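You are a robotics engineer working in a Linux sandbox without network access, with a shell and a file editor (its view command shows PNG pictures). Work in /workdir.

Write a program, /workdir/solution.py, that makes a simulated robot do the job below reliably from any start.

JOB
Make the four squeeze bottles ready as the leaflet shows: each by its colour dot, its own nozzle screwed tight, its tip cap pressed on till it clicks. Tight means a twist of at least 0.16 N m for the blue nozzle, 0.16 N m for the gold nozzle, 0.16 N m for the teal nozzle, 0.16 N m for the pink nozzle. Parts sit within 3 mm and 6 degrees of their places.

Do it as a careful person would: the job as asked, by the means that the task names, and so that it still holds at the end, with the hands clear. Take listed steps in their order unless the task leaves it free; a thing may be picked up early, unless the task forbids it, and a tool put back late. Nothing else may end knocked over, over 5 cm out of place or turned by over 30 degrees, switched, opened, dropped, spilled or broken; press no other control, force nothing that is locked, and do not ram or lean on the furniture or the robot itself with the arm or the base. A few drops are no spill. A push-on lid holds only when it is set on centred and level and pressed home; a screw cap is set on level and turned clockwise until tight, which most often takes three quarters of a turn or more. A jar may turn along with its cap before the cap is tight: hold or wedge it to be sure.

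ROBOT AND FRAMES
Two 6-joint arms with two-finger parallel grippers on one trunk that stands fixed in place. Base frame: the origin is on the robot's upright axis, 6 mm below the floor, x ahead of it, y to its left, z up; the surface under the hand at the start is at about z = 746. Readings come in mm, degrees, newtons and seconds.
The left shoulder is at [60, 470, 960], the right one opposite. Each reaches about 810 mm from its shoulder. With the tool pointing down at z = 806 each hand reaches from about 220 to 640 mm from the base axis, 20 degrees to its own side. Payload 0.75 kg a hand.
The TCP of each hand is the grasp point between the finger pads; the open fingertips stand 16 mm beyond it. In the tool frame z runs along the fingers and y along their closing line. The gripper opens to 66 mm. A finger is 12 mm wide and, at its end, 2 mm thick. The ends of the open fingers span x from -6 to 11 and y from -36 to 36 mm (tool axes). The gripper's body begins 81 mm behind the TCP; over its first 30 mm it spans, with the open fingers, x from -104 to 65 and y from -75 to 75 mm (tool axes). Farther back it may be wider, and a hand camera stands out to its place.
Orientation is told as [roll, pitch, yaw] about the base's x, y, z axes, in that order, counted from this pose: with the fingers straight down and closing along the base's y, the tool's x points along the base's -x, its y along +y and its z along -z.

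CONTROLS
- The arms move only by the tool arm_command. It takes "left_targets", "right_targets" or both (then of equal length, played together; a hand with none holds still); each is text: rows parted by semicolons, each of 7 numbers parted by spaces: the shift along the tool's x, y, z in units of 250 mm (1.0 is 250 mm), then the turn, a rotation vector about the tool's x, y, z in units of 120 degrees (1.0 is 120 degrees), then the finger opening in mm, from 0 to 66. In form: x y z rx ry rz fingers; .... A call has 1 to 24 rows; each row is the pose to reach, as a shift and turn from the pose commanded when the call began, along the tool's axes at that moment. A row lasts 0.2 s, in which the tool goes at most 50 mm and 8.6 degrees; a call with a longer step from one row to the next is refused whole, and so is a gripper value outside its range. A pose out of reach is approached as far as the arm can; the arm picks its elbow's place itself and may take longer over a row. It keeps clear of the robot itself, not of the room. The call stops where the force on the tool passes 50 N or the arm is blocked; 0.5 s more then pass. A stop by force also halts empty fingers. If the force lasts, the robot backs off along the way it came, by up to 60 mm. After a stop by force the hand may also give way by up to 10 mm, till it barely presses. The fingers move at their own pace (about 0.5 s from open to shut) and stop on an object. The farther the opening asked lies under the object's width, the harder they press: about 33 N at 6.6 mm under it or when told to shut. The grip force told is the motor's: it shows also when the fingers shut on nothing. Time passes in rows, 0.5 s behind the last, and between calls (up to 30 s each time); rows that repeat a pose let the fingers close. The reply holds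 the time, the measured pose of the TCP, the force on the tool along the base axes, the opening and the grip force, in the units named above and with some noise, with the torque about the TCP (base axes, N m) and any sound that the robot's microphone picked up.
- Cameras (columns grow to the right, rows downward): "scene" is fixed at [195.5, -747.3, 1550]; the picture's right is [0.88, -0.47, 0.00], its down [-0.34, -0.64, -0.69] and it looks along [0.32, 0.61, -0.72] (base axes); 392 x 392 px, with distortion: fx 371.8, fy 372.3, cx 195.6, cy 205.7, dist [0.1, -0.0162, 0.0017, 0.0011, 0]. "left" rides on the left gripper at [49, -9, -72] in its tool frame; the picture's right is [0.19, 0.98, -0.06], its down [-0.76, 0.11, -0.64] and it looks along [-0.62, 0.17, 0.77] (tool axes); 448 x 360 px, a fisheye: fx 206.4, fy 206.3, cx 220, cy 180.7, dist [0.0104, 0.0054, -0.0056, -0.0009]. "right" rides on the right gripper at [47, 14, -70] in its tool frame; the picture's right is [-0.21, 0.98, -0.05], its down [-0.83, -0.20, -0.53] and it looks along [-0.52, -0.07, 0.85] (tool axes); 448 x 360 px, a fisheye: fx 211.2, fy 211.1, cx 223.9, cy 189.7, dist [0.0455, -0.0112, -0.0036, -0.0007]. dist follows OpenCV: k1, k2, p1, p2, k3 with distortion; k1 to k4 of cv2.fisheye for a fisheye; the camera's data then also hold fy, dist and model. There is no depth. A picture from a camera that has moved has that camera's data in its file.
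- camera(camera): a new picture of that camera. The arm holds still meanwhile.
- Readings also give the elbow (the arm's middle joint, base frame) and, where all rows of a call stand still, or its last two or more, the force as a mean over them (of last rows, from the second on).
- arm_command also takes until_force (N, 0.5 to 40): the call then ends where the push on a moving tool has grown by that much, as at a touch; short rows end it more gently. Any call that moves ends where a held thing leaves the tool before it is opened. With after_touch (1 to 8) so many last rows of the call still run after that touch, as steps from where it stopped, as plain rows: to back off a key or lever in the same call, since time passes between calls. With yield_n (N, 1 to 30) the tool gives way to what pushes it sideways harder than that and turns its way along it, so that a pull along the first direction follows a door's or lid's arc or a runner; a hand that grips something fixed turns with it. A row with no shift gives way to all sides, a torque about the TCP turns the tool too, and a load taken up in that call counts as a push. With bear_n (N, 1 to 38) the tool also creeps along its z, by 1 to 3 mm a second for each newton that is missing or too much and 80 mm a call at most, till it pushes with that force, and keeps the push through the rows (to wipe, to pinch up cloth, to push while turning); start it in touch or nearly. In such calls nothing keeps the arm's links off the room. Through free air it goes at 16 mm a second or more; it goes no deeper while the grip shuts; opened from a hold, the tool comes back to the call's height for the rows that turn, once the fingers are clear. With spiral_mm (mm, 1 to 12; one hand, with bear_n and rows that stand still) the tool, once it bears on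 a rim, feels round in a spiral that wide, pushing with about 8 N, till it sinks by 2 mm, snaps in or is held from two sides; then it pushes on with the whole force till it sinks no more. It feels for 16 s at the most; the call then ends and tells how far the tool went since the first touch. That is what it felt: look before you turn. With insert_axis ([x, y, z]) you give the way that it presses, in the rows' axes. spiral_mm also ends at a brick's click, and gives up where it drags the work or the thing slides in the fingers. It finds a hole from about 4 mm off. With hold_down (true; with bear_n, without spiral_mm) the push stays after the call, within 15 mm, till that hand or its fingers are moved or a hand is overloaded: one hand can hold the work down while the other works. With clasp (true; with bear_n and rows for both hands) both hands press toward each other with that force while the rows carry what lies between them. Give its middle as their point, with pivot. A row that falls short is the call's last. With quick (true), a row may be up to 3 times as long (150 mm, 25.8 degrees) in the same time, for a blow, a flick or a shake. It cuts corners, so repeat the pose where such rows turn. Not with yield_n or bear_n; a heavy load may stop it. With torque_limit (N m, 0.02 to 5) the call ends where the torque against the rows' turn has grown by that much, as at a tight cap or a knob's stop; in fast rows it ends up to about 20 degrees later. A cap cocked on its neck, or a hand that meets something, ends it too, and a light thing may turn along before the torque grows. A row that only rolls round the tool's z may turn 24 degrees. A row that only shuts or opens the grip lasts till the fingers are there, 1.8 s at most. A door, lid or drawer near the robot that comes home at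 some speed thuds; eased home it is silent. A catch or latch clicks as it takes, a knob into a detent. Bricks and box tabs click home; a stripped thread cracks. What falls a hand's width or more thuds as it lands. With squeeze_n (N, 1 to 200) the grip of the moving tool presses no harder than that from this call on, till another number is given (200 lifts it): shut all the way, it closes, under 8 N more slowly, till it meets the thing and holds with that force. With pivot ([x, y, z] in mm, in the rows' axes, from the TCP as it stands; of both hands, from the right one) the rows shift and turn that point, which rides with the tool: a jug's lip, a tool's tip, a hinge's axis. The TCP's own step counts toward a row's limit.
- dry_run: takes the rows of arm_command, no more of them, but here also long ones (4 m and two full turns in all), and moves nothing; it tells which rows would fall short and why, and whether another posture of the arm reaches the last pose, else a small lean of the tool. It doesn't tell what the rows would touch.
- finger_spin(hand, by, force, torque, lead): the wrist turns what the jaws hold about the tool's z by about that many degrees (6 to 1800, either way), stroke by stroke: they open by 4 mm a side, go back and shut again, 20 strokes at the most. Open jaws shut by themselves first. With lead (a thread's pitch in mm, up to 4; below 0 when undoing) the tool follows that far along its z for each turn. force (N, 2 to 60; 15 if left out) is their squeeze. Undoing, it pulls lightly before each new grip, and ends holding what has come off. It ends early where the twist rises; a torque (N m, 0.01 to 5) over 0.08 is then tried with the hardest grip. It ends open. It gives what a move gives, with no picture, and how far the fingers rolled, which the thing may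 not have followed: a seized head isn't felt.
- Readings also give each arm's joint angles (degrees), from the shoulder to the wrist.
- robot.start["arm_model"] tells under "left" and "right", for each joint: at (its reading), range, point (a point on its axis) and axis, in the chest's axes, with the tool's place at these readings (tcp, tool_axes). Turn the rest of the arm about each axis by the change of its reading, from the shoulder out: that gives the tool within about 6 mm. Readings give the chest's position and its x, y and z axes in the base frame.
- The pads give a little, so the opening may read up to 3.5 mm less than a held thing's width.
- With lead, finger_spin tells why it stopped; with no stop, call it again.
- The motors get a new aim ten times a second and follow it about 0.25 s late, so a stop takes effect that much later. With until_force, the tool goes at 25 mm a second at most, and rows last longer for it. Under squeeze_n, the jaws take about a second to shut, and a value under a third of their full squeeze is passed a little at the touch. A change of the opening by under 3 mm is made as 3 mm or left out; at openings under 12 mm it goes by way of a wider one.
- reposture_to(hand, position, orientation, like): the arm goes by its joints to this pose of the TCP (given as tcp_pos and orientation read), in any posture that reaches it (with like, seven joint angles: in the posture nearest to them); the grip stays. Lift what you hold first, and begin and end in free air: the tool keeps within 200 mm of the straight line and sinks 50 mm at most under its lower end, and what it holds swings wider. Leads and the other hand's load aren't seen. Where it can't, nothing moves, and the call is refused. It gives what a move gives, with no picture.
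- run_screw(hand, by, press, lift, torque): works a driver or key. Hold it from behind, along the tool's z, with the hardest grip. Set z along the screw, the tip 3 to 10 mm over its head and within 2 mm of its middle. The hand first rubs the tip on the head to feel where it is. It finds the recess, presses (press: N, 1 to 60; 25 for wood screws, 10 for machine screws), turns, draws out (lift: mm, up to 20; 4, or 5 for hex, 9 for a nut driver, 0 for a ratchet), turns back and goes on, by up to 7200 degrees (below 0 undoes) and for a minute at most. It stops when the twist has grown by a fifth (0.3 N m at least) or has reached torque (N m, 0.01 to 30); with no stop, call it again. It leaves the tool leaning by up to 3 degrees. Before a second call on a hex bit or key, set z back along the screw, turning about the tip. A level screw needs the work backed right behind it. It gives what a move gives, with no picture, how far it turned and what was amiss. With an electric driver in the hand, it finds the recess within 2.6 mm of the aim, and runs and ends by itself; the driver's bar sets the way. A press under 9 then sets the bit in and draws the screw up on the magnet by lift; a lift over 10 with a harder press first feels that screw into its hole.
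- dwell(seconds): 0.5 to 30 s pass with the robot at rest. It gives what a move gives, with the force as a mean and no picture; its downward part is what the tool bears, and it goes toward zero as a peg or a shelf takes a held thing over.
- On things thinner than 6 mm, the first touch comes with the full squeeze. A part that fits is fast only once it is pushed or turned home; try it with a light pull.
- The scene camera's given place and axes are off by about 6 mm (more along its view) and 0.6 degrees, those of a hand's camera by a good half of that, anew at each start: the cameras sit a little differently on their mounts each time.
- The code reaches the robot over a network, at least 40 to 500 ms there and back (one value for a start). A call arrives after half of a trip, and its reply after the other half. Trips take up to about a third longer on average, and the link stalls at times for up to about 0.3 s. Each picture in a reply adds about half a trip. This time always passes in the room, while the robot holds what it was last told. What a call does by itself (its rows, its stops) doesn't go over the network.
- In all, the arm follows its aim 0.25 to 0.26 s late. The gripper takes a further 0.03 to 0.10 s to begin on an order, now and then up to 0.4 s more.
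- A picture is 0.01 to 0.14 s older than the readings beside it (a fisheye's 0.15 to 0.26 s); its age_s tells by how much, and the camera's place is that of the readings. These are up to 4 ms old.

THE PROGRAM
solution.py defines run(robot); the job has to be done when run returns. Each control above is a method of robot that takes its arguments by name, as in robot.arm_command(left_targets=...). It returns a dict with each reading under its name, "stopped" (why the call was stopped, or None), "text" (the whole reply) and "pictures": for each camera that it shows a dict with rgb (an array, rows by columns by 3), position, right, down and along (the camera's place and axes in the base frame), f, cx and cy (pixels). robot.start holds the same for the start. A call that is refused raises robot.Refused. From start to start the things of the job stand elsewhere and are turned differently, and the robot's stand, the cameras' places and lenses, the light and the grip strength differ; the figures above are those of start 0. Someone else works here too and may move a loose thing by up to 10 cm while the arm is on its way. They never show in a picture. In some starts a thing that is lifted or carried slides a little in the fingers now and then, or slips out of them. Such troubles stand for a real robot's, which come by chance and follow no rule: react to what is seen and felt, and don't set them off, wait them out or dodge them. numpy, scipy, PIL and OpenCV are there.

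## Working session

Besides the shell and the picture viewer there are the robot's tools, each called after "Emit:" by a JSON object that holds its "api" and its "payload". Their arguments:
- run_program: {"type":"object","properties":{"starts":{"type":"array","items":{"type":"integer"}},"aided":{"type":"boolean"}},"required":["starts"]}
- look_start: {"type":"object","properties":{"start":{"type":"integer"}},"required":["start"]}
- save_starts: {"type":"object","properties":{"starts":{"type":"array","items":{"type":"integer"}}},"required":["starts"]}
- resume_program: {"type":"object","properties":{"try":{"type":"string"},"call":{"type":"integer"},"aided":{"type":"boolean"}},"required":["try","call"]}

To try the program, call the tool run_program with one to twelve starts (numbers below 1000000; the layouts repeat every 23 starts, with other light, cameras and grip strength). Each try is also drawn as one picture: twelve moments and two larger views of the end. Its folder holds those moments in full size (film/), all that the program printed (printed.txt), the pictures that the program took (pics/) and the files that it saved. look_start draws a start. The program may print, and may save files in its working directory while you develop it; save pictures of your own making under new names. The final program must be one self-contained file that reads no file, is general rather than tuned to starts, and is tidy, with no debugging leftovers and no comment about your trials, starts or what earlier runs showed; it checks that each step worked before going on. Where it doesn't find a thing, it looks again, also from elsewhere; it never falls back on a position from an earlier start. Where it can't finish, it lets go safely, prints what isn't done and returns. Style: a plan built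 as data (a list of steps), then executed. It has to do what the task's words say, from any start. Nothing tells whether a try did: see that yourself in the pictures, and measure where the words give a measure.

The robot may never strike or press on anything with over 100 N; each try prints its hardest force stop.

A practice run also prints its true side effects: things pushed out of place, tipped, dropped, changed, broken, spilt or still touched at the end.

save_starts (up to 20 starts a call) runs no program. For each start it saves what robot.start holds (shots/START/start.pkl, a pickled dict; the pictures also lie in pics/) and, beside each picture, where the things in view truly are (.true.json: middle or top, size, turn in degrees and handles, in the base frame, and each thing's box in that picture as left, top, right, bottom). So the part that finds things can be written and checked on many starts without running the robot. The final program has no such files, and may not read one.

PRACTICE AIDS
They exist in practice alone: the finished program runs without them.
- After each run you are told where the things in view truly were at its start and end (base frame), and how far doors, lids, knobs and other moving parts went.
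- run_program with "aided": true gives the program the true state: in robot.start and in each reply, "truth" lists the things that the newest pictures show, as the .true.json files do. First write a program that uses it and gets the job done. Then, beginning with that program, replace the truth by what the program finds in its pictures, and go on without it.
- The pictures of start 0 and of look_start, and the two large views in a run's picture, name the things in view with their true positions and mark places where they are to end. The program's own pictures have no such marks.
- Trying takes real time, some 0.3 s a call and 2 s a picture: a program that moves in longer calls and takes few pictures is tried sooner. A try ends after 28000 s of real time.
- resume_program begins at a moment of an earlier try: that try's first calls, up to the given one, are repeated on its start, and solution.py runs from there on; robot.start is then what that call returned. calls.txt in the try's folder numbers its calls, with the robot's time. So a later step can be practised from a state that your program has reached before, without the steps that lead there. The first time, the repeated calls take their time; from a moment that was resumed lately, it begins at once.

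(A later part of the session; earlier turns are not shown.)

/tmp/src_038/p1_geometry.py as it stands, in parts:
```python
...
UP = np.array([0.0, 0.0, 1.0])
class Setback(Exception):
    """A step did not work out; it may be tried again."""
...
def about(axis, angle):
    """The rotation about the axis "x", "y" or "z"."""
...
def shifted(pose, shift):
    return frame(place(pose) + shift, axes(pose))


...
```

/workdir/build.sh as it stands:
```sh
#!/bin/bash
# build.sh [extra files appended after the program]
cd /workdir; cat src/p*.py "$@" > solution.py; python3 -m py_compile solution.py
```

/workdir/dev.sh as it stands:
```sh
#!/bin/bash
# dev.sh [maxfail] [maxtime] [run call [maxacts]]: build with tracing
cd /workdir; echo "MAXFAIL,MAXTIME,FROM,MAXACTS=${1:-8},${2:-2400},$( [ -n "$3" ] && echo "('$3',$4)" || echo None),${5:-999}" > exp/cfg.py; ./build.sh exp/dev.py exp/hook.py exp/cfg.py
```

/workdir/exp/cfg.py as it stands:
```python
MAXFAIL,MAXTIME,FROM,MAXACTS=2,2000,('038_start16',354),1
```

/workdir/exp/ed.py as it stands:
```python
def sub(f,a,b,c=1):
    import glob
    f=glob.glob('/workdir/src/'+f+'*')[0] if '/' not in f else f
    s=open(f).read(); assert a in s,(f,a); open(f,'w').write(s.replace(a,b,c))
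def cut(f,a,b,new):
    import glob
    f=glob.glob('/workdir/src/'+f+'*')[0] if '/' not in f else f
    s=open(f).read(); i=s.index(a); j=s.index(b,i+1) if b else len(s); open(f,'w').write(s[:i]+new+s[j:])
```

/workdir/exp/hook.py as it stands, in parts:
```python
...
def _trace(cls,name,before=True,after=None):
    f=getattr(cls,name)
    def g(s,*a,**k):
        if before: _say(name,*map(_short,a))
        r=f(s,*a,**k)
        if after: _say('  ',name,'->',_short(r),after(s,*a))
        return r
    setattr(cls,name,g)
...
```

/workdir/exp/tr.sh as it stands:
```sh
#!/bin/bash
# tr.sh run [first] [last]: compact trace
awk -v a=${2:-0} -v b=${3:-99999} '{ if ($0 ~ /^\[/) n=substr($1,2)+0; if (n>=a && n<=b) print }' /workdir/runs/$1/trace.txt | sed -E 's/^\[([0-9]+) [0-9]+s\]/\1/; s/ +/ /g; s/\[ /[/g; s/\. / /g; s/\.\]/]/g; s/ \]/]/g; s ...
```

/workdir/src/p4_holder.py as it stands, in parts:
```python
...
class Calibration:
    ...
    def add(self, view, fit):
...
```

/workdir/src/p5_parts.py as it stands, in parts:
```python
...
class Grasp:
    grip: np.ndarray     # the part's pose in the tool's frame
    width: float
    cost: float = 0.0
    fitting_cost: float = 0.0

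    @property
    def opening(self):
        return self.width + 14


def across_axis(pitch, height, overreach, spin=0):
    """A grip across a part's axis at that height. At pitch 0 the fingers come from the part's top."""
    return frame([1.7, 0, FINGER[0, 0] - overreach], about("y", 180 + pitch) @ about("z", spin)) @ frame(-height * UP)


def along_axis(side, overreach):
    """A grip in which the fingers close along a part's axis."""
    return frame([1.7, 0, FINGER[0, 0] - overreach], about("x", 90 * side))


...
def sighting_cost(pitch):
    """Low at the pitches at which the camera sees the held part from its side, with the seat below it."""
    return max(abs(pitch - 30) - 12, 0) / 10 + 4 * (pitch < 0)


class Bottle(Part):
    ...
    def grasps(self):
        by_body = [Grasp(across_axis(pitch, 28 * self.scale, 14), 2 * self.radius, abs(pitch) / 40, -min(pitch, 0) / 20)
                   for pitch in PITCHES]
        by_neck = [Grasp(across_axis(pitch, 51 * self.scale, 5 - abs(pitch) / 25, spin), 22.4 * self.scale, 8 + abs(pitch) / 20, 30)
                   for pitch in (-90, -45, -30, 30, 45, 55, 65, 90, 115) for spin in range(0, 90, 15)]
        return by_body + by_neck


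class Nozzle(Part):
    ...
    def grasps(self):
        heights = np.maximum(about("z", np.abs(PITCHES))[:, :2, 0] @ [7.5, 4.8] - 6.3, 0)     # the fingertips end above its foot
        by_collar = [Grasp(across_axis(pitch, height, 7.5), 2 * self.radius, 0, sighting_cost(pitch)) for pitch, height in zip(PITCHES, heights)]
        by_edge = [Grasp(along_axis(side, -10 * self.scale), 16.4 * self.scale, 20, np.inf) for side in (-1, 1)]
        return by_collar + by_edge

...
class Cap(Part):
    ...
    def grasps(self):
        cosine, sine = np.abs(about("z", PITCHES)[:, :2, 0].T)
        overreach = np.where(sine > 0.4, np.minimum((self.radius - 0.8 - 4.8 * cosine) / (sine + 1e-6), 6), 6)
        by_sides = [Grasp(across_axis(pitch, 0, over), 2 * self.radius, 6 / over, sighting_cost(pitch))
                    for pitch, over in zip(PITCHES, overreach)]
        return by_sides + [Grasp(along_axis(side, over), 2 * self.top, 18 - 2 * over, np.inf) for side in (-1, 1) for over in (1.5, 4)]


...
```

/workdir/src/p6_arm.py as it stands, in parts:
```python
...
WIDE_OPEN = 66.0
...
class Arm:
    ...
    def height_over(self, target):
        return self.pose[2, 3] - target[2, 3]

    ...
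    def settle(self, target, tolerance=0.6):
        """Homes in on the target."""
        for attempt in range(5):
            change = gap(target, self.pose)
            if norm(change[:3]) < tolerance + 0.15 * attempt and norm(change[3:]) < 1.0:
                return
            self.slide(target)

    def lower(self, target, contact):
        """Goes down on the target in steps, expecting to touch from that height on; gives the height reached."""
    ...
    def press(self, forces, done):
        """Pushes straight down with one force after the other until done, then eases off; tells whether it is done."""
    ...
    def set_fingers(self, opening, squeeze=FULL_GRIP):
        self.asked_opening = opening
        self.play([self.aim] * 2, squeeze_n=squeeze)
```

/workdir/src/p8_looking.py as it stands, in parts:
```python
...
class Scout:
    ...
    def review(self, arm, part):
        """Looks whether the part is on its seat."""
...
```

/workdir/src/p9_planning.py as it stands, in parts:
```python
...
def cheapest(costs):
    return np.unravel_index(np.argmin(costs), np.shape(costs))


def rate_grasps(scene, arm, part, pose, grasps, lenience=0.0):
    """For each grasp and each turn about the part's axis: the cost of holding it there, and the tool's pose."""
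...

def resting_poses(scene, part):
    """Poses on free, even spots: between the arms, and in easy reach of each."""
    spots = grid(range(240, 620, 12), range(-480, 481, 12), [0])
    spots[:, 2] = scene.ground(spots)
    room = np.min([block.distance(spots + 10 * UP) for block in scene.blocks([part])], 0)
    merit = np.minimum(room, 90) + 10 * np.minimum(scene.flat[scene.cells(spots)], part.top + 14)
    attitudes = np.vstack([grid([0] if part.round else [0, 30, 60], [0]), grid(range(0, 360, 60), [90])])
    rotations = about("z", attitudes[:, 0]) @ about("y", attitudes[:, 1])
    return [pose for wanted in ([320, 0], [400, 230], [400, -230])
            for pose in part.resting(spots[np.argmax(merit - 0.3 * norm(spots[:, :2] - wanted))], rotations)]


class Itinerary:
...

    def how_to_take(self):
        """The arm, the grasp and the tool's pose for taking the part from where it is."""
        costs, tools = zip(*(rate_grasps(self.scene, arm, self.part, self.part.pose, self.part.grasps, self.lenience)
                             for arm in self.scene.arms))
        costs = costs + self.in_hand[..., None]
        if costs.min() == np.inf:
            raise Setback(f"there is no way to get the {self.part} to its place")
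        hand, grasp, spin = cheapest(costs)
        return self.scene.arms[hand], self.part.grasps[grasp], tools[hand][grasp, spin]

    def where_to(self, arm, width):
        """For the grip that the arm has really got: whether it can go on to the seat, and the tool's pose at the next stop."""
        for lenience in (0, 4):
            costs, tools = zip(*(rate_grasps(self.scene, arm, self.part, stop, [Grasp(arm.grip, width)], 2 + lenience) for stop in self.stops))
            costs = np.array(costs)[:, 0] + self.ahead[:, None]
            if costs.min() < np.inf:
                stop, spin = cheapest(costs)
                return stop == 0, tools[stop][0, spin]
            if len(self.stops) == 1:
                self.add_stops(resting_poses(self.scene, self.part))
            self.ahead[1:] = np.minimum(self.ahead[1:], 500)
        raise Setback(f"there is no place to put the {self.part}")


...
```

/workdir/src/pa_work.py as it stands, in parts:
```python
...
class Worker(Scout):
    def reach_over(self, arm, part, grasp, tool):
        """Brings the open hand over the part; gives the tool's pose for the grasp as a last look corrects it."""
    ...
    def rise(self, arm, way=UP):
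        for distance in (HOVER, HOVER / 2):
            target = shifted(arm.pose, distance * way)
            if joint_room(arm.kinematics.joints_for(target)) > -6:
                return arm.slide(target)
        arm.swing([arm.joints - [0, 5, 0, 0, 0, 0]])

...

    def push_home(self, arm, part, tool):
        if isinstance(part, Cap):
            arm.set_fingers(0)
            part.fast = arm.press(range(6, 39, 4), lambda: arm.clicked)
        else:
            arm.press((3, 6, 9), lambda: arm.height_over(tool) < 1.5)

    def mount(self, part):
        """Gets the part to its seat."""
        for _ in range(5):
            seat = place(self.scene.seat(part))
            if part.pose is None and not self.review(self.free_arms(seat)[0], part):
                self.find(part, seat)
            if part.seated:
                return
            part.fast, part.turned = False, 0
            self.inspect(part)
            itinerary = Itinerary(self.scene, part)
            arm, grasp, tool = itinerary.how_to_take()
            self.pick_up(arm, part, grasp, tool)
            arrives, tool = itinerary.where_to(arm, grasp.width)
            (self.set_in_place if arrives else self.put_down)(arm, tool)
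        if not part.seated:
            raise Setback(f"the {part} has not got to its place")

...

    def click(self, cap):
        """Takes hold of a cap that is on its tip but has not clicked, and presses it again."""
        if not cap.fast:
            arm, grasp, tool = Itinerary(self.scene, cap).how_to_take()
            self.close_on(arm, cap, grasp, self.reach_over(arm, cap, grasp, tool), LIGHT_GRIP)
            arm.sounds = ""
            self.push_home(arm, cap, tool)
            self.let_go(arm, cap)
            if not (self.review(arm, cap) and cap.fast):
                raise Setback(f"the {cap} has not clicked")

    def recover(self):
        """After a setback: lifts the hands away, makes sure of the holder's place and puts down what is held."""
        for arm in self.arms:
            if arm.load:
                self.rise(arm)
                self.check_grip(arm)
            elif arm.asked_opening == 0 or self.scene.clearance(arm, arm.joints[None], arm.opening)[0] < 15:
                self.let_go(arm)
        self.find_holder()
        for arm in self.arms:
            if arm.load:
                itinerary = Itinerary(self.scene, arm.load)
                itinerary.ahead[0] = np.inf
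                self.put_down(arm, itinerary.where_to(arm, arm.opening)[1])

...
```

```bash
cd /workdir && cat > /tmp/e.py <<'EOF'
exec(open('/workdir/exp/ed.py').read())
sub('p5','''    fitting_cost: float = 0.0

    @property
    def opening(self):
        return self.width + 14
''','''    fitting_cost: float = 0.0
    spare: float = 14.0  # how much wider than the part the fingers open

    @property
    def opening(self):
        return self.width + self.spare
''')
sub('p5','''        by_neck = [Grasp(across_axis(pitch, 51 * self.scale, 5 - abs(pitch) / 25, spin), 22.4 * self.scale, 8 + abs(pitch) / 20, 30)
                   for pitch in (-90, -45, -30, 30, 45, 55, 65, 90, 115) for spin in range(0, 90, 15)]
''','''        pitches = (-90, -45, -30, 30, 45, 55, 65, 90, 115)
        heights = 47.5 * self.scale + np.abs(about("z", pitches)[:, :2, 0]) @ [4, 4.8]     # the fingertips end above its shoulder
        by_neck = [Grasp(across_axis(pitch, height, 4, spin), 22.4 * self.scale, 8 + abs(pitch) / 20, 30)
                   for pitch, height in zip(pitches, heights) for spin in range(0, 90, 15)]
''')
sub('p5','''        by_sides = [Grasp(across_axis(pitch, 0, over), 2 * self.radius, 6 / over, sighting_cost(pitch))
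                    for pitch, over in zip(PITCHES, overreach)]
        return by_sides + [Grasp(along_axis(side, over), 2 * self.top, 18 - 2 * over, np.inf) for side in (-1, 1) for over in (1.5, 4)]
''','''        by_sides = [Grasp(across_axis(pitch, 0, over), 2 * self.radius, 6 / over + cost, sighting_cost(pitch), spare)
                    for pitch, over in zip(PITCHES, overreach) for spare, cost in ((14, 0), (7, 12))]
        return by_sides + [Grasp(along_axis(side, over), 2 * self.top, 18 - 2 * over, np.inf) for side in (-1, 1) for over in (1.5, 4)]

    @cached_property
    def pressing_grasps(self):
        """Poses in which the lowest edge of the shut fingers rests on its top."""
        return [Grasp(shifted(across_axis(pitch, self.top, 0), [4.8 * np.sign(pitch), 0, 0]), 0, abs(pitch) / 20, spare=0)
                for pitch in range(-50, 71, 10)]
''')
sub('p9','''def resting_poses(scene, part):''','''def best_grasp(scene, part, grasps, lenience=0.0, ahead=0.0):
    """The arm, the grasp and the tool's pose that cost least where the part is, with what lies ahead of each grasp."""
    costs, tools = zip(*(rate_grasps(scene, arm, part, part.pose, grasps, lenience) for arm in scene.arms))
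    costs = np.add(costs, np.expand_dims(ahead, -1))
    if costs.min() == np.inf:
        raise Setback(f"there is no way to handle the {part}")
    hand, grasp, spin = cheapest(costs)
    return scene.arms[hand], grasps[grasp], tools[hand][grasp, spin]


def resting_poses(scene, part):''')
cut('p9','''    def how_to_take(self):''','''    def where_to(''','''    def how_to_take(self):
        return best_grasp(self.scene, self.part, self.part.grasps, self.lenience, self.in_hand)

''')
cut('pa','''    def push_home(''','''    def mount(''','''    def push_home(self, arm, part, tool):
        """Presses a cap until it clicks or the fingers slide down on it, and anything else lightly."""
        if isinstance(part, Cap):
            arm.set_fingers(0)
            arm.press(range(6, 39, 4), lambda: arm.clicked or arm.height_over(tool) < -4)
            part.fast = arm.clicked
        else:
            arm.press((3, 6, 9), lambda: arm.height_over(tool) < 1.5)

''')
cut('pa','''    def click(''','''    def recover(''','''    def click(self, cap):
        """Presses a cap that is on its tip but has not clicked, with the ends of the shut fingers."""
        if cap.fast:
            return
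        arm, grasp, tool = best_grasp(self.scene, cap, cap.pressing_grasps)
        tool, arm.sounds = self.reach_over(arm, cap, grasp, tool), ""
        arm.settle(shifted(tool, 9 * UP))
        arm.lower(tool, 3)
        self.push_home(arm, cap, tool)
        self.rise(arm)
        arm.set_fingers(WIDE_OPEN)
        if not (self.review(arm, cap) and cap.fast):
            raise Setback(f"the {cap} has not clicked")

''')
EOF
python3 /tmp/e.py && ./build.sh && ls runs/038_start2/*.pkl | head -40 && exp/tr.sh 038_start2 1000 1060
```

```text
runs/038_start2/fits.pkl
runs/038_start2/log.pkl
runs/038_start2/moves.pkl
runs/038_start2/state1011.pkl
runs/038_start2/state1054.pkl
runs/038_start2/state1125.pkl
runs/038_start2/state113.pkl
runs/038_start2/state1167.pkl
runs/038_start2/state1208.pkl
runs/038_start2/state182.pkl
runs/038_start2/state222.pkl
runs/038_start2/state294.pkl
runs/038_start2/state363.pkl
runs/038_start2/state399.pkl
runs/038_start2/state479.pkl
runs/038_start2/state516.pkl
runs/038_start2/state658.pkl
runs/038_start2/state666.pkl
runs/038_start2/state717.pkl
runs/038_start2/state760.pkl
runs/038_start2/state837.pkl
runs/038_start2/state875.pkl
runs/038_start2/state940.pkl
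runs/038_start2/state949.pkl
runs/038_start2/state974.pkl
runs/038_start2/state983.pkl
1000 close_on -> w-1.2 [0.5 0.7 -0.2 -0.1 -0.2 0.1]
1002 turn 0.22 [0 1 0 0 0 -23] Mz -0.02 stopped in row 13 
1005 fit release q0.51/98 [-0.3 0.7 0.5 -1.2 -0.3 0.4]
1005 fit release q0.15/91 [-2 -4 -2.1 -4.2 4.5 -0.3]
1005 fit release q0.15/102 [4.8 1.2 0.2 1.6 -9.1 0.1]
1011 fit track_holder q0.65/68 [-0.5 0.4 0]
1011 fit track_stack q0.54/189 [-0.7 0.1 -0.4 0 0 1.4]
1011 fit review q0.77/119 [0 0.1 -0.4 0 0 0.4]
1011 review -> 1 ('[1 0 0] l0/0', np.True_, 885, ([0.5, 2.7, -3.1]))
1011 mount teal tip cap
1019 inspect -> [3 0 1] l90/90
1019 pick_up R teal tip cap pitch50/w12 [384 -257 755] t39
1022 fit reach_over q0.87/49 [-0.8 1.2 0.2 0 0 0.1]
1026 close_on -> w-0.5 [0.5 -0.2 0.1 0.1 0 -0.2]
1028 fit check_grip q0.73/25 [1.1 1 0.2 0 0.1 0.1]
1028 check_grip -> ('[3 2 1] l90/89', ([2.7, 0 , 13.4]))
1028 set_in_place R [453 -31 878] t49
1032 fit check_grip q0.66/25 [0 0.3 -0.2]
1032 check_grip -> ('[2 0 0] l0/0', ([2.9, 0.3, 13.6]))
1032 fit track_holder q0.41/3 [-0.2 0 -0.1]
1032 fit track_stack q0.57/90 [-0.3 -0.5 -0.3]
1040 lower -> 1.46 [1.2 -0.1 1.5 -0.1 -0.3 -0.3]
1044 HEARD snap [4.2 4.1 16]
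1045 press -> 1 snap
1048 fit release q0.79/49 [0.1 0.3 0.3 0 -1.1 0.2]
1048 fit release q0.26/49 [0.7 4.4 0.3 0 -0.8 0.1]
1048 fit release q0.16/49 [-0.4 -3.6 0.4 0.1 0.5 0]
1054 fit track_holder q0.73/78 [0.1 -1.1 -0.2 0 0 0.1]
1054 fit track_stack q0.46/259 [0.2 1.6 -0.8 -0.2 -0.2 4.9]
1054 fit review q0.86/71 [-0.5 -0.2 -1.1]
1054 review -> 1 ('[1 0 -1] l0/0', True, 0, ([1.6, -0.9, -0.9]))
1054 mount pink tip cap
1060 inspect -> [4 0 1] l90/90
1060 pick_up R pink tip cap pitch-110/w12 [256 -331 749] t20
```

```bash
cd /workdir && cat >> exp/hook.py <<'EOF'
_ph=Worker.push_home; _SKIP=[1]
def _ph2(s,a,p,t):
    if isinstance(p,Cap) and a.load and _SKIP[0] and TESTCLICK: _SKIP[0]=0; p.fast=a.clicked; return
    _ph(s,a,p,t)
Worker.push_home=_ph2; TESTCLICK=True
_trace(Worker,'click')
EOF
./dev.sh 8 7000
```

```text
(no output)
```

Emit:
{"api": "run_program", "payload": {"starts": [0,1,4,7,8,9,12,13,14,17,18,22], "aided": true}}

```text
start 0: the program ran to its end; ended at 1538 s after 1063 calls; force stops 0; side effects: none; picture: runs/043_start0/film.png
truly, at the start (base frame, mm): squeeze bottle holder middle [580.0, -228.0, 766.0], turned -12.0 degrees; blue squeeze bottle middle [564.0, 260.0, 804.0], turned 74.0 degrees; gold squeeze bottle middle [620.0, 38.0, 804.0], turned 157.0 degrees; teal squeeze bottle middle [687.0, 218.0, 804.0], turned 171.0 degrees; pink squeeze bottle middle [559.0, 185.0, 804.0], turned 171.0 degrees; blue nozzle middle [591.0, -555.0, 777.0], turned 87.0 degrees; gold nozzle middle [623.0, -378.0, 770.0], turned -58.0 degrees; teal nozzle middle [656.0, -433.0, 770.0], turned -44.0 degrees; pink nozzle middle [539.0, -484.0, 770.0], turned -27.0 degrees; blue tip cap middle [392.0, -399.0, 753.0], turned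 -50.0 degrees; gold tip cap middle [444.0, -524.0, 762.0], turned 54.0 degrees; teal tip cap middle [514.0, -337.0, 762.0], turned -99.0 degrees; pink tip cap middle [308.0, -428.0, 753.0], turned -25.0 degrees; nozzle board middle [559.0, -473.0, 751.0], turned -105.0 degrees; bottle board middle [631.0, 148.0, 751.0], turned -117.0 degrees
truly, at the end (base frame, mm): squeeze bottle holder middle [581.0, -228.0, 766.0], turned -12.0 degrees; blue squeeze bottle middle [487.0, -200.0, 807.0], turned 78.0 degrees; gold squeeze bottle middle [551.0, -213.0, 807.0], turned -12.0 degrees; teal squeeze bottle middle [687.0, 218.0, 804.0], turned 171.0 degrees; pink squeeze bottle middle [678.0, -241.0, 807.0], turned -12.0 degrees; blue nozzle middle [591.0, -555.0, 777.0], turned 87.0 degrees; gold nozzle middle [623.0, -378.0, 770.0], turned -58.0 degrees; teal nozzle middle [656.0, -433.0, 770.0], turned -44.0 degrees; pink nozzle middle [539.0, -484.0, 770.0], turned -27.0 degrees; blue tip cap middle [392.0, -399.0, 753.0], turned -50.0 degrees; gold tip cap middle [444.0, -524.0, 762.0], turned 54.0 degrees; teal tip cap middle [514.0, -337.0, 762.0], turned -99.0 degrees; pink tip cap middle [308.0, -428.0, 753.0], turned -25.0 degrees; nozzle board middle [559.0, -473.0, 751.0], turned -105.0 degrees
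Setback: there is no clear way for the left arm
Setback: there is no clear way for the left arm
Setback: there is no clear way for the left arm
Setback: the blue bottle does not go in
Setback: there is no clear way for the left arm
Setback: there is no clear way for the left arm
Setback: there is no clear way for the left arm
Setback: there is no clear way for the left arm
[1063 1077s] cpu 53

start 1: the program ran to its end; ended at 2474 s after 2030 calls; force stops 0; side effects: none; picture: runs/043_start1/film.png
truly, at the start (base frame, mm): squeeze bottle holder middle [510.0, 148.0, 764.0], turned -45.0 degrees; blue squeeze bottle middle [342.0, 368.0, 800.0], turned 28.0 degrees; gold squeeze bottle middle [380.0, 545.0, 800.0], turned 100.0 degrees; teal squeeze bottle middle [547.0, 465.0, 800.0], turned 165.0 degrees; pink squeeze bottle middle [553.0, 555.0, 800.0], turned 147.0 degrees; blue nozzle middle [710.0, -226.0, 768.0], turned -102.0 degrees; gold nozzle middle [608.0, -155.0, 768.0], turned 27.0 degrees; teal nozzle middle [635.0, -50.0, 768.0], turned 6.0 degrees; pink nozzle middle [655.0, -132.0, 768.0], turned -108.0 degrees; blue tip cap middle [495.0, -213.0, 760.0], turned 149.0 degrees; gold tip cap middle [448.0, -141.0, 760.0], turned -3.0 degrees; teal tip cap middle [421.0, -76.0, 760.0], turned -120.0 degrees; pink tip cap middle [443.0, -262.0, 760.0], turned 62.0 degrees; nozzle board middle [565.0, -159.0, 749.0], turned -82.0 degrees; bottle board middle [493.0, 451.0, 749.0], turned -94.0 degrees
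truly, at the end (base frame, mm): squeeze bottle holder middle [513.0, 146.0, 764.0], turned -45.0 degrees; blue squeeze bottle middle [453.0, 218.0, 802.0], turned 45.0 degrees; gold squeeze bottle middle [496.0, 173.0, 802.0], turned 42.0 degrees; teal squeeze bottle middle [539.0, 130.0, 802.0], turned 42.0 degrees; pink squeeze bottle middle [583.0, 86.0, 802.0], turned 42.0 degrees; blue nozzle middle [707.0, -225.0, 767.0], turned 168.0 degrees; gold nozzle middle [496.0, 173.0, 855.0], turned -48.0 degrees; teal nozzle middle [539.0, 130.0, 855.0], turned 102.0 degrees; pink nozzle middle [583.0, 86.0, 855.0], turned -18.0 degrees; blue tip cap middle [495.0, -214.0, 760.0], turned -122.0 degrees; gold tip cap middle [448.0, -142.0, 760.0], turned -93.0 degrees; teal tip cap middle [420.0, -76.0, 760.0], turned 150.0 degrees; pink tip cap middle [442.0, -261.0, 760.0], turned 151.0 degrees; bottle board middle [493.0, 451.0, 749.0], turned -94.0 degrees
Setback: the teal nozzle does not go in
Setback: there is no clear way for the right arm
Setback: there is no clear way for the right arm
Setback: there is no clear way for the right arm
Setback: there is no clear way for the right arm
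Setback: there is no clear way for the right arm
Setback: there is no clear way for the right arm
Setback: there is no clear way for the right arm
[2030 1916s] cpu 73

start 4: the program ran to its end; ended at 2929 s after 2263 calls; force stops 0; side effects: none; picture: runs/043_start4/film.png
truly, at the start (base frame, mm): squeeze bottle holder middle [597.0, 154.0, 754.0], turned -73.0 degrees; blue squeeze bottle middle [434.0, 605.0, 791.0], turned 50.0 degrees; gold squeeze bottle middle [535.0, 401.0, 791.0], turned -37.0 degrees; teal squeeze bottle middle [435.0, 447.0, 791.0], turned -13.0 degrees; pink squeeze bottle middle [633.0, 544.0, 791.0], turned 134.0 degrees; blue nozzle middle [582.0, -73.0, 757.0], turned 149.0 degrees; gold nozzle middle [587.0, -251.0, 757.0], turned -136.0 degrees; teal nozzle middle [645.0, -24.0, 757.0], turned 140.0 degrees; pink nozzle middle [525.0, -92.0, 757.0], turned 134.0 degrees; blue tip cap middle [436.0, -171.0, 749.0], turned -103.0 degrees; gold tip cap middle [306.0, -191.0, 740.0], turned 68.0 degrees; teal tip cap middle [440.0, -31.0, 749.0], turned -103.0 degrees; pink tip cap middle [455.0, -94.0, 749.0], turned -114.0 degrees; nozzle board middle [535.0, -136.0, 738.0], turned -92.0 degrees
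truly, at the end (base frame, mm): squeeze bottle holder middle [608.0, 157.0, 754.0], turned -79.0 degrees; blue squeeze bottle middle [596.0, 255.0, 794.0], turned -78.0 degrees; gold squeeze bottle middle [610.0, 191.0, 794.0], turned -172.0 degrees; teal squeeze bottle middle [623.0, 127.0, 794.0], turned -172.0 degrees; pink squeeze bottle middle [635.0, 63.0, 794.0], turned 99.0 degrees; blue nozzle middle [328.0, 14.0, 749.0], turned -30.0 degrees; gold nozzle middle [610.0, 191.0, 851.0], turned -33.0 degrees; teal nozzle middle [623.0, 127.0, 851.0], turned -117.0 degrees; pink nozzle middle [635.0, 63.0, 851.0], turned -155.0 degrees; blue tip cap middle [436.0, -173.0, 749.0], turned -81.0 degrees; gold tip cap middle [306.0, -191.0, 740.0], turned 68.0 degrees; teal tip cap middle [440.0, -33.0, 749.0], turned -80.0 degrees; pink tip cap middle [454.0, -96.0, 749.0], turned -98.0 degrees; nozzle board middle [534.0, -136.0, 738.0], turned -92.0 degrees; bottle board middle [536.0, 484.0, 738.0], turned -103.0 degrees
Setback: there is no way to handle the gold nozzle
Setback: the blue nozzle has not got to its place
Setback: there is no way to handle the blue nozzle
Setback: there is no way to handle the blue nozzle
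Setback: there is no way to handle the blue nozzle
Setback: there is no way to handle the blue nozzle
Setback: there is no way to handle the blue nozzle
Setback: there is no way to handle the blue nozzle
[2263 2160s] cpu 104

start 7: the program ran to its end; ended at 2231 s after 1753 calls; force stops 0; side effects: none; picture: runs/043_start7/film.png
truly, at the start (base frame, mm): squeeze bottle holder middle [505.0, -150.0, 762.0], turned 11.0 degrees; blue squeeze bottle middle [555.0, 295.0, 797.0], turned 8.0 degrees; gold squeeze bottle middle [571.0, 228.0, 797.0], turned -8.0 degrees; teal squeeze bottle middle [341.0, 89.0, 789.0], turned -129.0 degrees; pink squeeze bottle middle [420.0, 231.0, 797.0], turned -104.0 degrees; blue nozzle middle [480.0, -399.0, 765.0], turned -90.0 degrees; gold nozzle middle [615.0, -328.0, 765.0], turned -16.0 degrees; teal nozzle middle [601.0, -437.0, 765.0], turned -148.0 degrees; pink nozzle middle [576.0, -387.0, 765.0], turned -37.0 degrees; blue tip cap middle [251.0, -302.0, 749.0], turned 70.0 degrees; gold tip cap middle [413.0, -445.0, 758.0], turned 94.0 degrees; teal tip cap middle [422.0, -275.0, 758.0], turned -111.0 degrees; pink tip cap middle [318.0, -380.0, 749.0], turned -117.0 degrees; nozzle board middle [484.0, -398.0, 747.0], turned -92.0 degrees; bottle board middle [541.0, 185.0, 747.0], turned -92.0 degrees
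truly, at the end (base frame, mm): squeeze bottle holder middle [506.0, -150.0, 762.0], turned 10.0 degrees; blue squeeze bottle middle [413.0, -159.0, 800.0], turned -82.0 degrees; gold squeeze bottle middle [474.0, -148.0, 800.0], turned 98.0 degrees; teal squeeze bottle middle [535.0, -137.0, 800.0], turned -82.0 degrees; pink squeeze bottle middle [596.0, -126.0, 800.0], turned 98.0 degrees; blue nozzle middle [413.0, -159.0, 854.0], turned 120.0 degrees; gold nozzle middle [474.0, -148.0, 854.0], turned 118.0 degrees; teal nozzle middle [535.0, -137.0, 854.0], turned 119.0 degrees; pink nozzle middle [596.0, -126.0, 854.0], turned 93.0 degrees; blue tip cap middle [251.0, -302.0, 749.0], turned 70.0 degrees; gold tip cap middle [412.0, -444.0, 758.0], turned 119.0 degrees; teal tip cap middle [421.0, -277.0, 758.0], turned -116.0 degrees; pink tip cap middle [596.0, -126.0, 873.0], turned -109.0 degrees; bottle rack leaflet middle [783.0, -118.0, 877.0], turned -92.0 degrees; nozzle board middle [484.0, -398.0, 747.0], turned -92.0 degrees; bottle board middle [541.0, 185.0, 747.0], turned -92.0 degrees
CRASH PicklingError("Can't pickle <class '<run_path>.Grasp'>: import of module '<run_path>' failed")
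[1753 1721s] cpu 64

start 8: the program ran to its end; ended at 2342 s after 1711 calls; force stops 0; side effects: none; picture: runs/043_start8/film.png
truly, at the start (base frame, mm): squeeze bottle holder middle [487.0, -2.0, 765.0], turned 78.0 degrees; blue squeeze bottle middle [601.0, 192.0, 803.0], turned -123.0 degrees; gold squeeze bottle middle [457.0, 384.0, 793.0], turned 133.0 degrees; teal squeeze bottle middle [730.0, 369.0, 803.0], turned 126.0 degrees; pink squeeze bottle middle [489.0, 273.0, 803.0], turned -107.0 degrees; blue nozzle middle [591.0, -301.0, 770.0], turned -65.0 degrees; gold nozzle middle [543.0, -214.0, 770.0], turned -65.0 degrees; teal nozzle middle [428.0, -234.0, 770.0], turned 176.0 degrees; pink nozzle middle [539.0, -415.0, 770.0], turned -52.0 degrees; blue tip cap middle [344.0, -211.0, 752.0], turned -93.0 degrees; gold tip cap middle [407.0, -275.0, 762.0], turned -127.0 degrees; teal tip cap middle [303.0, -152.0, 752.0], turned -32.0 degrees; pink tip cap middle [385.0, -329.0, 762.0], turned -15.0 degrees; nozzle board middle [490.0, -292.0, 751.0], turned -99.0 degrees
truly, at the end (base frame, mm): squeeze bottle holder middle [487.0, -4.0, 765.0], turned 77.0 degrees; blue squeeze bottle middle [458.0, -96.0, 805.0], turned -105.0 degrees; gold squeeze bottle middle [472.0, -34.0, 805.0], turned -15.0 degrees; teal squeeze bottle middle [487.0, 29.0, 805.0], turned 76.0 degrees; pink squeeze bottle middle [500.0, 91.0, 805.0], turned -105.0 degrees; blue nozzle middle [458.0, -96.0, 860.0], turned -142.0 degrees; gold nozzle middle [472.0, -34.0, 860.0], turned -134.0 degrees; teal nozzle middle [487.0, 29.0, 860.0], turned 23.0 degrees; pink nozzle middle [500.0, 91.0, 860.0], turned -112.0 degrees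; blue tip cap middle [344.0, -211.0, 752.0], turned -93.0 degrees; gold tip cap middle [405.0, -275.0, 762.0], turned -179.0 degrees; teal tip cap middle [487.0, 29.0, 879.0], turned -157.0 degrees; pink tip cap middle [384.0, -330.0, 762.0], turned -82.0 degrees; nozzle board middle [490.0, -292.0, 751.0], turned -99.0 degrees; bottle rack leaflet middle [799.0, -125.0, 883.0], turned -105.0 degrees; bottle board middle [623.0, 301.0, 751.0], turned -115.0 degrees
Setback: the teal pocket is not where it was
CRASH PicklingError("Can't pickle <class '<run_path>.Grasp'>: import of module '<run_path>' failed")
[1711 1808s] cpu 63

start 9: the program ran to its end; ended at 3219 s after 2512 calls; force stops 0; side effects: none; picture: runs/043_start9/film.png
truly, at the start (base frame, mm): squeeze bottle holder middle [624.0, 87.0, 760.0], turned -116.0 degrees; blue squeeze bottle middle [696.0, 341.0, 798.0], turned -151.0 degrees; gold squeeze bottle middle [360.0, 348.0, 788.0], turned 25.0 degrees; teal squeeze bottle middle [435.0, 317.0, 788.0], turned 70.0 degrees; pink squeeze bottle middle [618.0, 360.0, 798.0], turned -25.0 degrees; blue nozzle middle [628.0, -353.0, 755.0], turned 68.0 degrees; gold nozzle middle [637.0, -275.0, 764.0], turned 78.0 degrees; teal nozzle middle [646.0, -86.0, 764.0], turned 148.0 degrees; pink nozzle middle [547.0, -292.0, 764.0], turned 33.0 degrees; blue tip cap middle [406.0, -133.0, 756.0], turned 71.0 degrees; gold tip cap middle [308.0, -291.0, 746.0], turned 12.0 degrees; teal tip cap middle [421.0, -189.0, 756.0], turned -170.0 degrees; pink tip cap middle [471.0, -302.0, 756.0], turned -93.0 degrees; nozzle board middle [562.0, -224.0, 745.0], turned -79.0 degrees
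truly, at the end (base frame, mm): squeeze bottle holder middle [621.0, 89.0, 760.0], turned -116.0 degrees; blue squeeze bottle middle [671.0, 173.0, 800.0], turned 152.0 degrees; gold squeeze bottle middle [643.0, 115.0, 800.0], turned -28.0 degrees; teal squeeze bottle middle [614.0, 56.0, 800.0], turned -29.0 degrees; pink squeeze bottle middle [586.0, -3.0, 800.0], turned -118.0 degrees; blue nozzle middle [671.0, 173.0, 857.0], turned 114.0 degrees; gold nozzle middle [643.0, 114.0, 857.0], turned 168.0 degrees; teal nozzle middle [614.0, 56.0, 857.0], turned -179.0 degrees; pink nozzle middle [586.0, -3.0, 857.0], turned -133.0 degrees; blue tip cap middle [403.0, -134.0, 756.0], turned 161.0 degrees; gold tip cap middle [308.0, -291.0, 746.0], turned 12.0 degrees; teal tip cap middle [420.0, -191.0, 756.0], turned -83.0 degrees; pink tip cap middle [586.0, -3.0, 878.0], turned -133.0 degrees; nozzle board middle [560.0, -225.0, 745.0], turned -79.0 degrees; bottle rack leaflet middle [877.0, 58.0, 875.0], turned -96.0 degrees; bottle board middle [645.0, 400.0, 745.0], turned -101.0 degrees
Setback: there is no way to handle the gold nozzle
Setback: the pink tip cap has not clicked
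CRASH PicklingError("Can't pickle <class '<run_path>.Grasp'>: import of module '<run_path>' failed")
[2512 2439s] cpu 76

start 12: the program ran to its end; ended at 2987 s after 2281 calls; force stops 0; side effects: none; picture: runs/043_start12/film.png
truly, at the start (base frame, mm): squeeze bottle holder middle [532.0, 26.0, 763.0], turned 123.0 degrees; blue squeeze bottle middle [641.0, 309.0, 800.0], turned -171.0 degrees; gold squeeze bottle middle [514.0, 327.0, 800.0], turned -156.0 degrees; teal squeeze bottle middle [441.0, 238.0, 791.0], turned -174.0 degrees; pink squeeze bottle middle [416.0, 464.0, 800.0], turned 15.0 degrees; blue nozzle middle [497.0, -161.0, 767.0], turned -25.0 degrees; gold nozzle middle [630.0, -214.0, 767.0], turned 118.0 degrees; teal nozzle middle [548.0, -331.0, 767.0], turned -141.0 degrees; pink nozzle middle [506.0, -261.0, 767.0], turned 9.0 degrees; blue tip cap middle [366.0, -195.0, 759.0], turned 150.0 degrees; gold tip cap middle [371.0, -352.0, 759.0], turned 63.0 degrees; teal tip cap middle [425.0, -108.0, 750.0], turned 4.0 degrees; pink tip cap middle [253.0, -184.0, 750.0], turned -155.0 degrees; nozzle board middle [505.0, -244.0, 748.0], turned -92.0 degrees; bottle board middle [530.0, 373.0, 748.0], turned -93.0 degrees
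truly, at the end (base frame, mm): squeeze bottle holder middle [537.0, 25.0, 763.0], turned 121.0 degrees; blue squeeze bottle middle [579.0, -60.0, 803.0], turned 118.0 degrees; gold squeeze bottle middle [547.0, -6.0, 803.0], turned -151.0 degrees; teal squeeze bottle middle [515.0, 48.0, 803.0], turned -149.0 degrees; pink squeeze bottle middle [483.0, 103.0, 803.0], turned -152.0 degrees; blue nozzle middle [579.0, -60.0, 858.0], turned -96.0 degrees; gold nozzle middle [547.0, -6.0, 858.0], turned -114.0 degrees; teal nozzle middle [515.0, 48.0, 858.0], turned -104.0 degrees; pink nozzle middle [483.0, 103.0, 858.0], turned -131.0 degrees; blue tip cap middle [363.0, -194.0, 759.0], turned -167.0 degrees; gold tip cap middle [547.0, -6.0, 876.0], turned -123.0 degrees; teal tip cap middle [425.0, -108.0, 750.0], turned 4.0 degrees; pink tip cap middle [253.0, -184.0, 750.0], turned -155.0 degrees; nozzle board middle [504.0, -243.0, 748.0], turned -92.0 degrees; bottle rack leaflet middle [809.0, 48.0, 882.0], turned -93.0 degrees; bottle board middle [530.0, 373.0, 748.0], turned -93.0 degrees
CRASH PicklingError("Can't pickle <class '<run_path>.Grasp'>: import of module '<run_path>' failed")
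[2281 2290s] cpu 62

start 13: the program ran to its end; ended at 4 s after 3 calls; force stops 0; side effects: none; picture: runs/043_start13/film.png
truly, at the start (base frame, mm): squeeze bottle holder middle [521.0, -8.0, 756.0], turned -26.0 degrees; blue squeeze bottle middle [597.0, 197.0, 792.0], turned 145.0 degrees; gold squeeze bottle middle [390.0, 392.0, 792.0], turned -122.0 degrees; teal squeeze bottle middle [414.0, 173.0, 792.0], turned -24.0 degrees; pink squeeze bottle middle [523.0, 294.0, 792.0], turned -49.0 degrees; blue nozzle middle [668.0, -382.0, 760.0], turned -75.0 degrees; gold nozzle middle [531.0, -311.0, 760.0], turned 60.0 degrees; teal nozzle middle [624.0, -443.0, 760.0], turned 42.0 degrees; pink nozzle middle [669.0, -239.0, 760.0], turned 151.0 degrees; blue tip cap middle [480.0, -368.0, 752.0], turned -176.0 degrees; gold tip cap middle [423.0, -388.0, 752.0], turned 140.0 degrees; teal tip cap middle [360.0, -247.0, 744.0], turned 16.0 degrees; pink tip cap middle [433.0, -448.0, 752.0], turned 153.0 degrees; nozzle board middle [563.0, -332.0, 742.0], turned -91.0 degrees; bottle board middle [487.0, 286.0, 742.0], turned -95.0 degrees
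truly, at the end (base frame, mm): squeeze bottle holder middle [521.0, -8.0, 756.0], turned -26.0 degrees; blue squeeze bottle middle [597.0, 197.0, 792.0], turned 145.0 degrees; gold squeeze bottle middle [390.0, 392.0, 792.0], turned -122.0 degrees; teal squeeze bottle middle [414.0, 173.0, 792.0], turned -24.0 degrees; pink squeeze bottle middle [523.0, 294.0, 792.0], turned -49.0 degrees; blue nozzle middle [668.0, -382.0, 760.0], turned -75.0 degrees; gold nozzle middle [531.0, -311.0, 760.0], turned 60.0 degrees; teal nozzle middle [624.0, -443.0, 760.0], turned 42.0 degrees; pink nozzle middle [669.0, -239.0, 760.0], turned 151.0 degrees; blue tip cap middle [480.0, -368.0, 752.0], turned -176.0 degrees; gold tip cap middle [423.0, -388.0, 752.0], turned 140.0 degrees; teal tip cap middle [360.0, -247.0, 744.0], turned 16.0 degrees; pink tip cap middle [433.0, -448.0, 752.0], turned 153.0 degrees; nozzle board middle [563.0, -332.0, 742.0], turned -91.0 degrees; bottle board middle [487.0, 286.0, 742.0], turned -95.0 degrees
Setback: there is no clear way for the left arm
Setback: there is no clear way for the left arm
Setback: there is no clear way for the left arm
Setback: there is no clear way for the left arm
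Not done: the whole job
[3 2s] cpu 1

start 14: the program ran to its end; ended at 2662 s after 2207 calls; force stops 0; side effects: none; picture: runs/043_start14/film.png
truly, at the start (base frame, mm): squeeze bottle holder middle [512.0, -97.0, 755.0], turned 180.0 degrees; blue squeeze bottle middle [576.0, 126.0, 792.0], turned 21.0 degrees; gold squeeze bottle middle [390.0, 193.0, 792.0], turned -124.0 degrees; teal squeeze bottle middle [525.0, 262.0, 792.0], turned -14.0 degrees; pink squeeze bottle middle [368.0, 307.0, 792.0], turned -69.0 degrees; blue nozzle middle [596.0, -441.0, 766.0], turned 153.0 degrees; gold nozzle middle [677.0, -246.0, 759.0], turned 58.0 degrees; teal nozzle middle [660.0, -387.0, 759.0], turned -164.0 degrees; pink nozzle middle [576.0, -323.0, 759.0], turned 106.0 degrees; blue tip cap middle [469.0, -300.0, 751.0], turned 169.0 degrees; gold tip cap middle [489.0, -514.0, 742.0], turned 176.0 degrees; teal tip cap middle [394.0, -363.0, 751.0], turned -57.0 degrees; pink tip cap middle [303.0, -269.0, 742.0], turned -90.0 degrees; nozzle board middle [534.0, -363.0, 740.0], turned -95.0 degrees; bottle board middle [526.0, 232.0, 740.0], turned -79.0 degrees
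truly, at the end (base frame, mm): squeeze bottle holder middle [511.0, -97.0, 755.0], turned 179.0 degrees; blue squeeze bottle middle [608.0, -106.0, 795.0], turned -2.0 degrees; gold squeeze bottle middle [543.0, -105.0, 795.0], turned -3.0 degrees; teal squeeze bottle middle [479.0, -105.0, 795.0], turned 177.0 degrees; pink squeeze bottle middle [415.0, -104.0, 795.0], turned 177.0 degrees; blue nozzle middle [608.0, -106.0, 850.0], turned 108.0 degrees; gold nozzle middle [543.0, -105.0, 850.0], turned 118.0 degrees; teal nozzle middle [479.0, -105.0, 850.0], turned 129.0 degrees; pink nozzle middle [415.0, -104.0, 850.0], turned 141.0 degrees; blue tip cap middle [608.0, -106.0, 871.0], turned 174.0 degrees; gold tip cap middle [489.0, -514.0, 742.0], turned 176.0 degrees; teal tip cap middle [393.0, -364.0, 751.0], turned -146.0 degrees; pink tip cap middle [303.0, -269.0, 742.0], turned -90.0 degrees; bottle rack leaflet middle [824.0, -65.0, 877.0], turned -89.0 degrees; nozzle board middle [534.0, -363.0, 740.0], turned -95.0 degrees; bottle board middle [526.0, 232.0, 740.0], turned -79.0 degrees
Setback: the gold bottle does not go in
Setback: the blue tip cap has not clicked
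CRASH PicklingError("Can't pickle <class '<run_path>.Grasp'>: import of module '<run_path>' failed")
[2207 2021s] cpu 69

start 17: the program ran to its end; ended at 2477 s after 1916 calls; force stops 0; side effects: none; picture: runs/043_start17/film.png
truly, at the start (base frame, mm): squeeze bottle holder middle [506.0, -75.0, 758.0], turned 11.0 degrees; blue squeeze bottle middle [636.0, 86.0, 795.0], turned 57.0 degrees; gold squeeze bottle middle [645.0, 216.0, 795.0], turned -29.0 degrees; teal squeeze bottle middle [436.0, 209.0, 786.0], turned -93.0 degrees; pink squeeze bottle middle [536.0, 325.0, 795.0], turned 87.0 degrees; blue nozzle middle [599.0, -496.0, 762.0], turned 113.0 degrees; gold nozzle middle [580.0, -276.0, 762.0], turned -140.0 degrees; teal nozzle middle [483.0, -329.0, 762.0], turned -174.0 degrees; pink nozzle middle [608.0, -392.0, 762.0], turned -176.0 degrees; blue tip cap middle [415.0, -317.0, 754.0], turned 52.0 degrees; gold tip cap middle [430.0, -445.0, 754.0], turned 54.0 degrees; teal tip cap middle [419.0, -264.0, 754.0], turned 33.0 degrees; pink tip cap middle [307.0, -301.0, 745.0], turned -72.0 degrees; nozzle board middle [523.0, -361.0, 743.0], turned -104.0 degrees; bottle board middle [602.0, 192.0, 743.0], turned -109.0 degrees
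truly, at the end (base frame, mm): squeeze bottle holder middle [506.0, -75.0, 758.0], turned 11.0 degrees; blue squeeze bottle middle [410.0, -86.0, 798.0], turned 8.0 degrees; gold squeeze bottle middle [473.0, -74.0, 798.0], turned -81.0 degrees; teal squeeze bottle middle [536.0, -61.0, 798.0], turned -82.0 degrees; pink squeeze bottle middle [599.0, -49.0, 798.0], turned 9.0 degrees; blue nozzle middle [410.0, -86.0, 854.0], turned 134.0 degrees; gold nozzle middle [473.0, -74.0, 854.0], turned 143.0 degrees; teal nozzle middle [536.0, -61.0, 854.0], turned -177.0 degrees; pink nozzle middle [599.0, -49.0, 854.0], turned 119.0 degrees; blue tip cap middle [416.0, -316.0, 754.0], turned 51.0 degrees; gold tip cap middle [431.0, -443.0, 754.0], turned 54.0 degrees; teal tip cap middle [420.0, -264.0, 754.0], turned 32.0 degrees; pink tip cap middle [599.0, -48.0, 874.0], turned 173.0 degrees; bottle rack leaflet middle [841.0, -171.0, 878.0], turned -104.0 degrees; nozzle board middle [523.0, -361.0, 743.0], turned -104.0 degrees; bottle board middle [602.0, 192.0, 743.0], turned -109.0 degrees
Setback: stopped (left hand): the held thing left the tool; the commanded pose is now the measured one
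Setback: the teal bottle has slipped out of the fingers
Setback: the pink tip cap has not clicked
CRASH PicklingError("Can't pickle <class '<run_path>.Grasp'>: import of module '<run_path>' failed")
[1916 1894s] cpu 64

start 18: the program ran to its end; ended at 3692 s after 2472 calls; force stops 0; side effects: none; picture: runs/043_start18/film.png
truly, at the start (base frame, mm): squeeze bottle holder middle [473.0, -105.0, 762.0], turned 164.0 degrees; blue squeeze bottle middle [670.0, 306.0, 799.0], turned 82.0 degrees; gold squeeze bottle middle [428.0, 211.0, 799.0], turned 106.0 degrees; teal squeeze bottle middle [634.0, 143.0, 799.0], turned 121.0 degrees; blue nozzle middle [562.0, -443.0, 766.0], turned 82.0 degrees; gold nozzle middle [485.0, -489.0, 766.0], turned -17.0 degrees; teal nozzle middle [490.0, -295.0, 766.0], turned -12.0 degrees; pink nozzle middle [485.0, -361.0, 766.0], turned -46.0 degrees; blue tip cap middle [343.0, -371.0, 758.0], turned 32.0 degrees; gold tip cap middle [207.0, -385.0, 749.0], turned 0.0 degrees; teal tip cap middle [376.0, -278.0, 758.0], turned 61.0 degrees; pink tip cap middle [351.0, -316.0, 758.0], turned -112.0 degrees; nozzle board middle [469.0, -381.0, 747.0], turned -101.0 degrees; bottle board middle [567.0, 234.0, 747.0], turned -109.0 degrees
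truly, at the end (base frame, mm): squeeze bottle holder middle [473.0, -105.0, 762.0], turned 164.0 degrees; blue squeeze bottle middle [565.0, -139.0, 802.0], turned 72.0 degrees; gold squeeze bottle middle [502.0, -121.0, 802.0], turned -19.0 degrees; teal squeeze bottle middle [440.0, -103.0, 802.0], turned 164.0 degrees; pink squeeze bottle middle [377.0, -85.0, 802.0], turned 71.0 degrees; blue nozzle middle [565.0, -139.0, 859.0], turned 0.0 degrees; gold nozzle middle [502.0, -121.0, 859.0], turned -2.0 degrees; teal nozzle middle [433.0, -107.0, 864.0], turned 163.0 degrees; pink nozzle middle [377.0, -85.0, 859.0], turned -83.0 degrees; blue tip cap middle [342.0, -370.0, 758.0], turned 104.0 degrees; gold tip cap middle [207.0, -385.0, 749.0], turned 0.0 degrees; teal tip cap middle [376.0, -277.0, 758.0], turned 122.0 degrees; pink tip cap middle [350.0, -317.0, 758.0], turned -165.0 degrees; nozzle board middle [469.0, -381.0, 747.0], turned -101.0 degrees; bottle board middle [567.0, 234.0, 747.0], turned -109.0 degrees
Setback: the teal nozzle has not stayed in its place
Setback: the teal nozzle is not to be seen
Setback: the teal nozzle is not to be seen
Setback: the teal nozzle is not to be seen
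Setback: the teal nozzle is not to be seen
Setback: the teal nozzle is not to be seen
Setback: the teal nozzle is not to be seen
Setback: the teal nozzle is not to be seen
[2472 2392s] cpu 82

start 22: the program ran to its end; ended at 2886 s after 2062 calls; force stops 0; side effects: none; picture: runs/043_start22/film.png
truly, at the start (base frame, mm): squeeze bottle holder middle [498.0, 121.0, 768.0], turned 111.0 degrees; blue squeeze bottle middle [350.0, 532.0, 805.0], turned 57.0 degrees; gold squeeze bottle middle [275.0, 506.0, 805.0], turned 70.0 degrees; teal squeeze bottle middle [327.0, 341.0, 805.0], turned 131.0 degrees; pink squeeze bottle middle [386.0, 486.0, 805.0], turned -29.0 degrees; blue nozzle middle [521.0, -190.0, 772.0], turned 87.0 degrees; gold nozzle middle [668.0, -166.0, 772.0], turned -3.0 degrees; teal nozzle middle [698.0, -105.0, 763.0], turned 173.0 degrees; pink nozzle middle [578.0, -98.0, 772.0], turned -40.0 degrees; blue tip cap middle [423.0, -98.0, 764.0], turned 177.0 degrees; gold tip cap middle [460.0, -312.0, 764.0], turned -170.0 degrees; teal tip cap middle [440.0, -185.0, 764.0], turned 16.0 degrees; pink tip cap middle [431.0, -208.0, 764.0], turned 151.0 degrees; nozzle board middle [555.0, -162.0, 753.0], turned -78.0 degrees
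truly, at the end (base frame, mm): squeeze bottle holder middle [495.0, 114.0, 768.0], turned 101.0 degrees; blue squeeze bottle middle [505.0, 20.0, 807.0], turned -172.0 degrees; gold squeeze bottle middle [493.0, 82.0, 807.0], turned 98.0 degrees; teal squeeze bottle middle [481.0, 143.0, 807.0], turned 101.0 degrees; pink squeeze bottle middle [469.0, 206.0, 807.0], turned 12.0 degrees; blue nozzle middle [505.0, 20.0, 862.0], turned -36.0 degrees; gold nozzle middle [493.0, 82.0, 862.0], turned -48.0 degrees; teal nozzle middle [698.0, -104.0, 763.0], turned 83.0 degrees; pink nozzle middle [469.0, 206.0, 862.0], turned -119.0 degrees; blue tip cap middle [426.0, -99.0, 764.0], turned -96.0 degrees; gold tip cap middle [461.0, -310.0, 764.0], turned 168.0 degrees; teal tip cap middle [443.0, -184.0, 764.0], turned -70.0 degrees; pink tip cap middle [433.0, -205.0, 764.0], turned 86.0 degrees; nozzle board middle [559.0, -160.0, 753.0], turned -78.0 degrees; bottle board middle [415.0, 460.0, 753.0], turned -64.0 degrees; bottle rack leaflet middle [765.0, 197.0, 882.0], turned -78.0 degrees
Setback: there is no way to handle the teal nozzle
Setback: there is no way to handle the teal nozzle
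Setback: there is no way to handle the teal nozzle
Setback: there is no way to handle the teal nozzle
Setback: there is no way to handle the teal nozzle
Setback: there is no way to handle the teal nozzle
Setback: there is no way to handle the teal nozzle
Setback: there is no way to handle the teal nozzle
[2062 2065s] cpu 118
```

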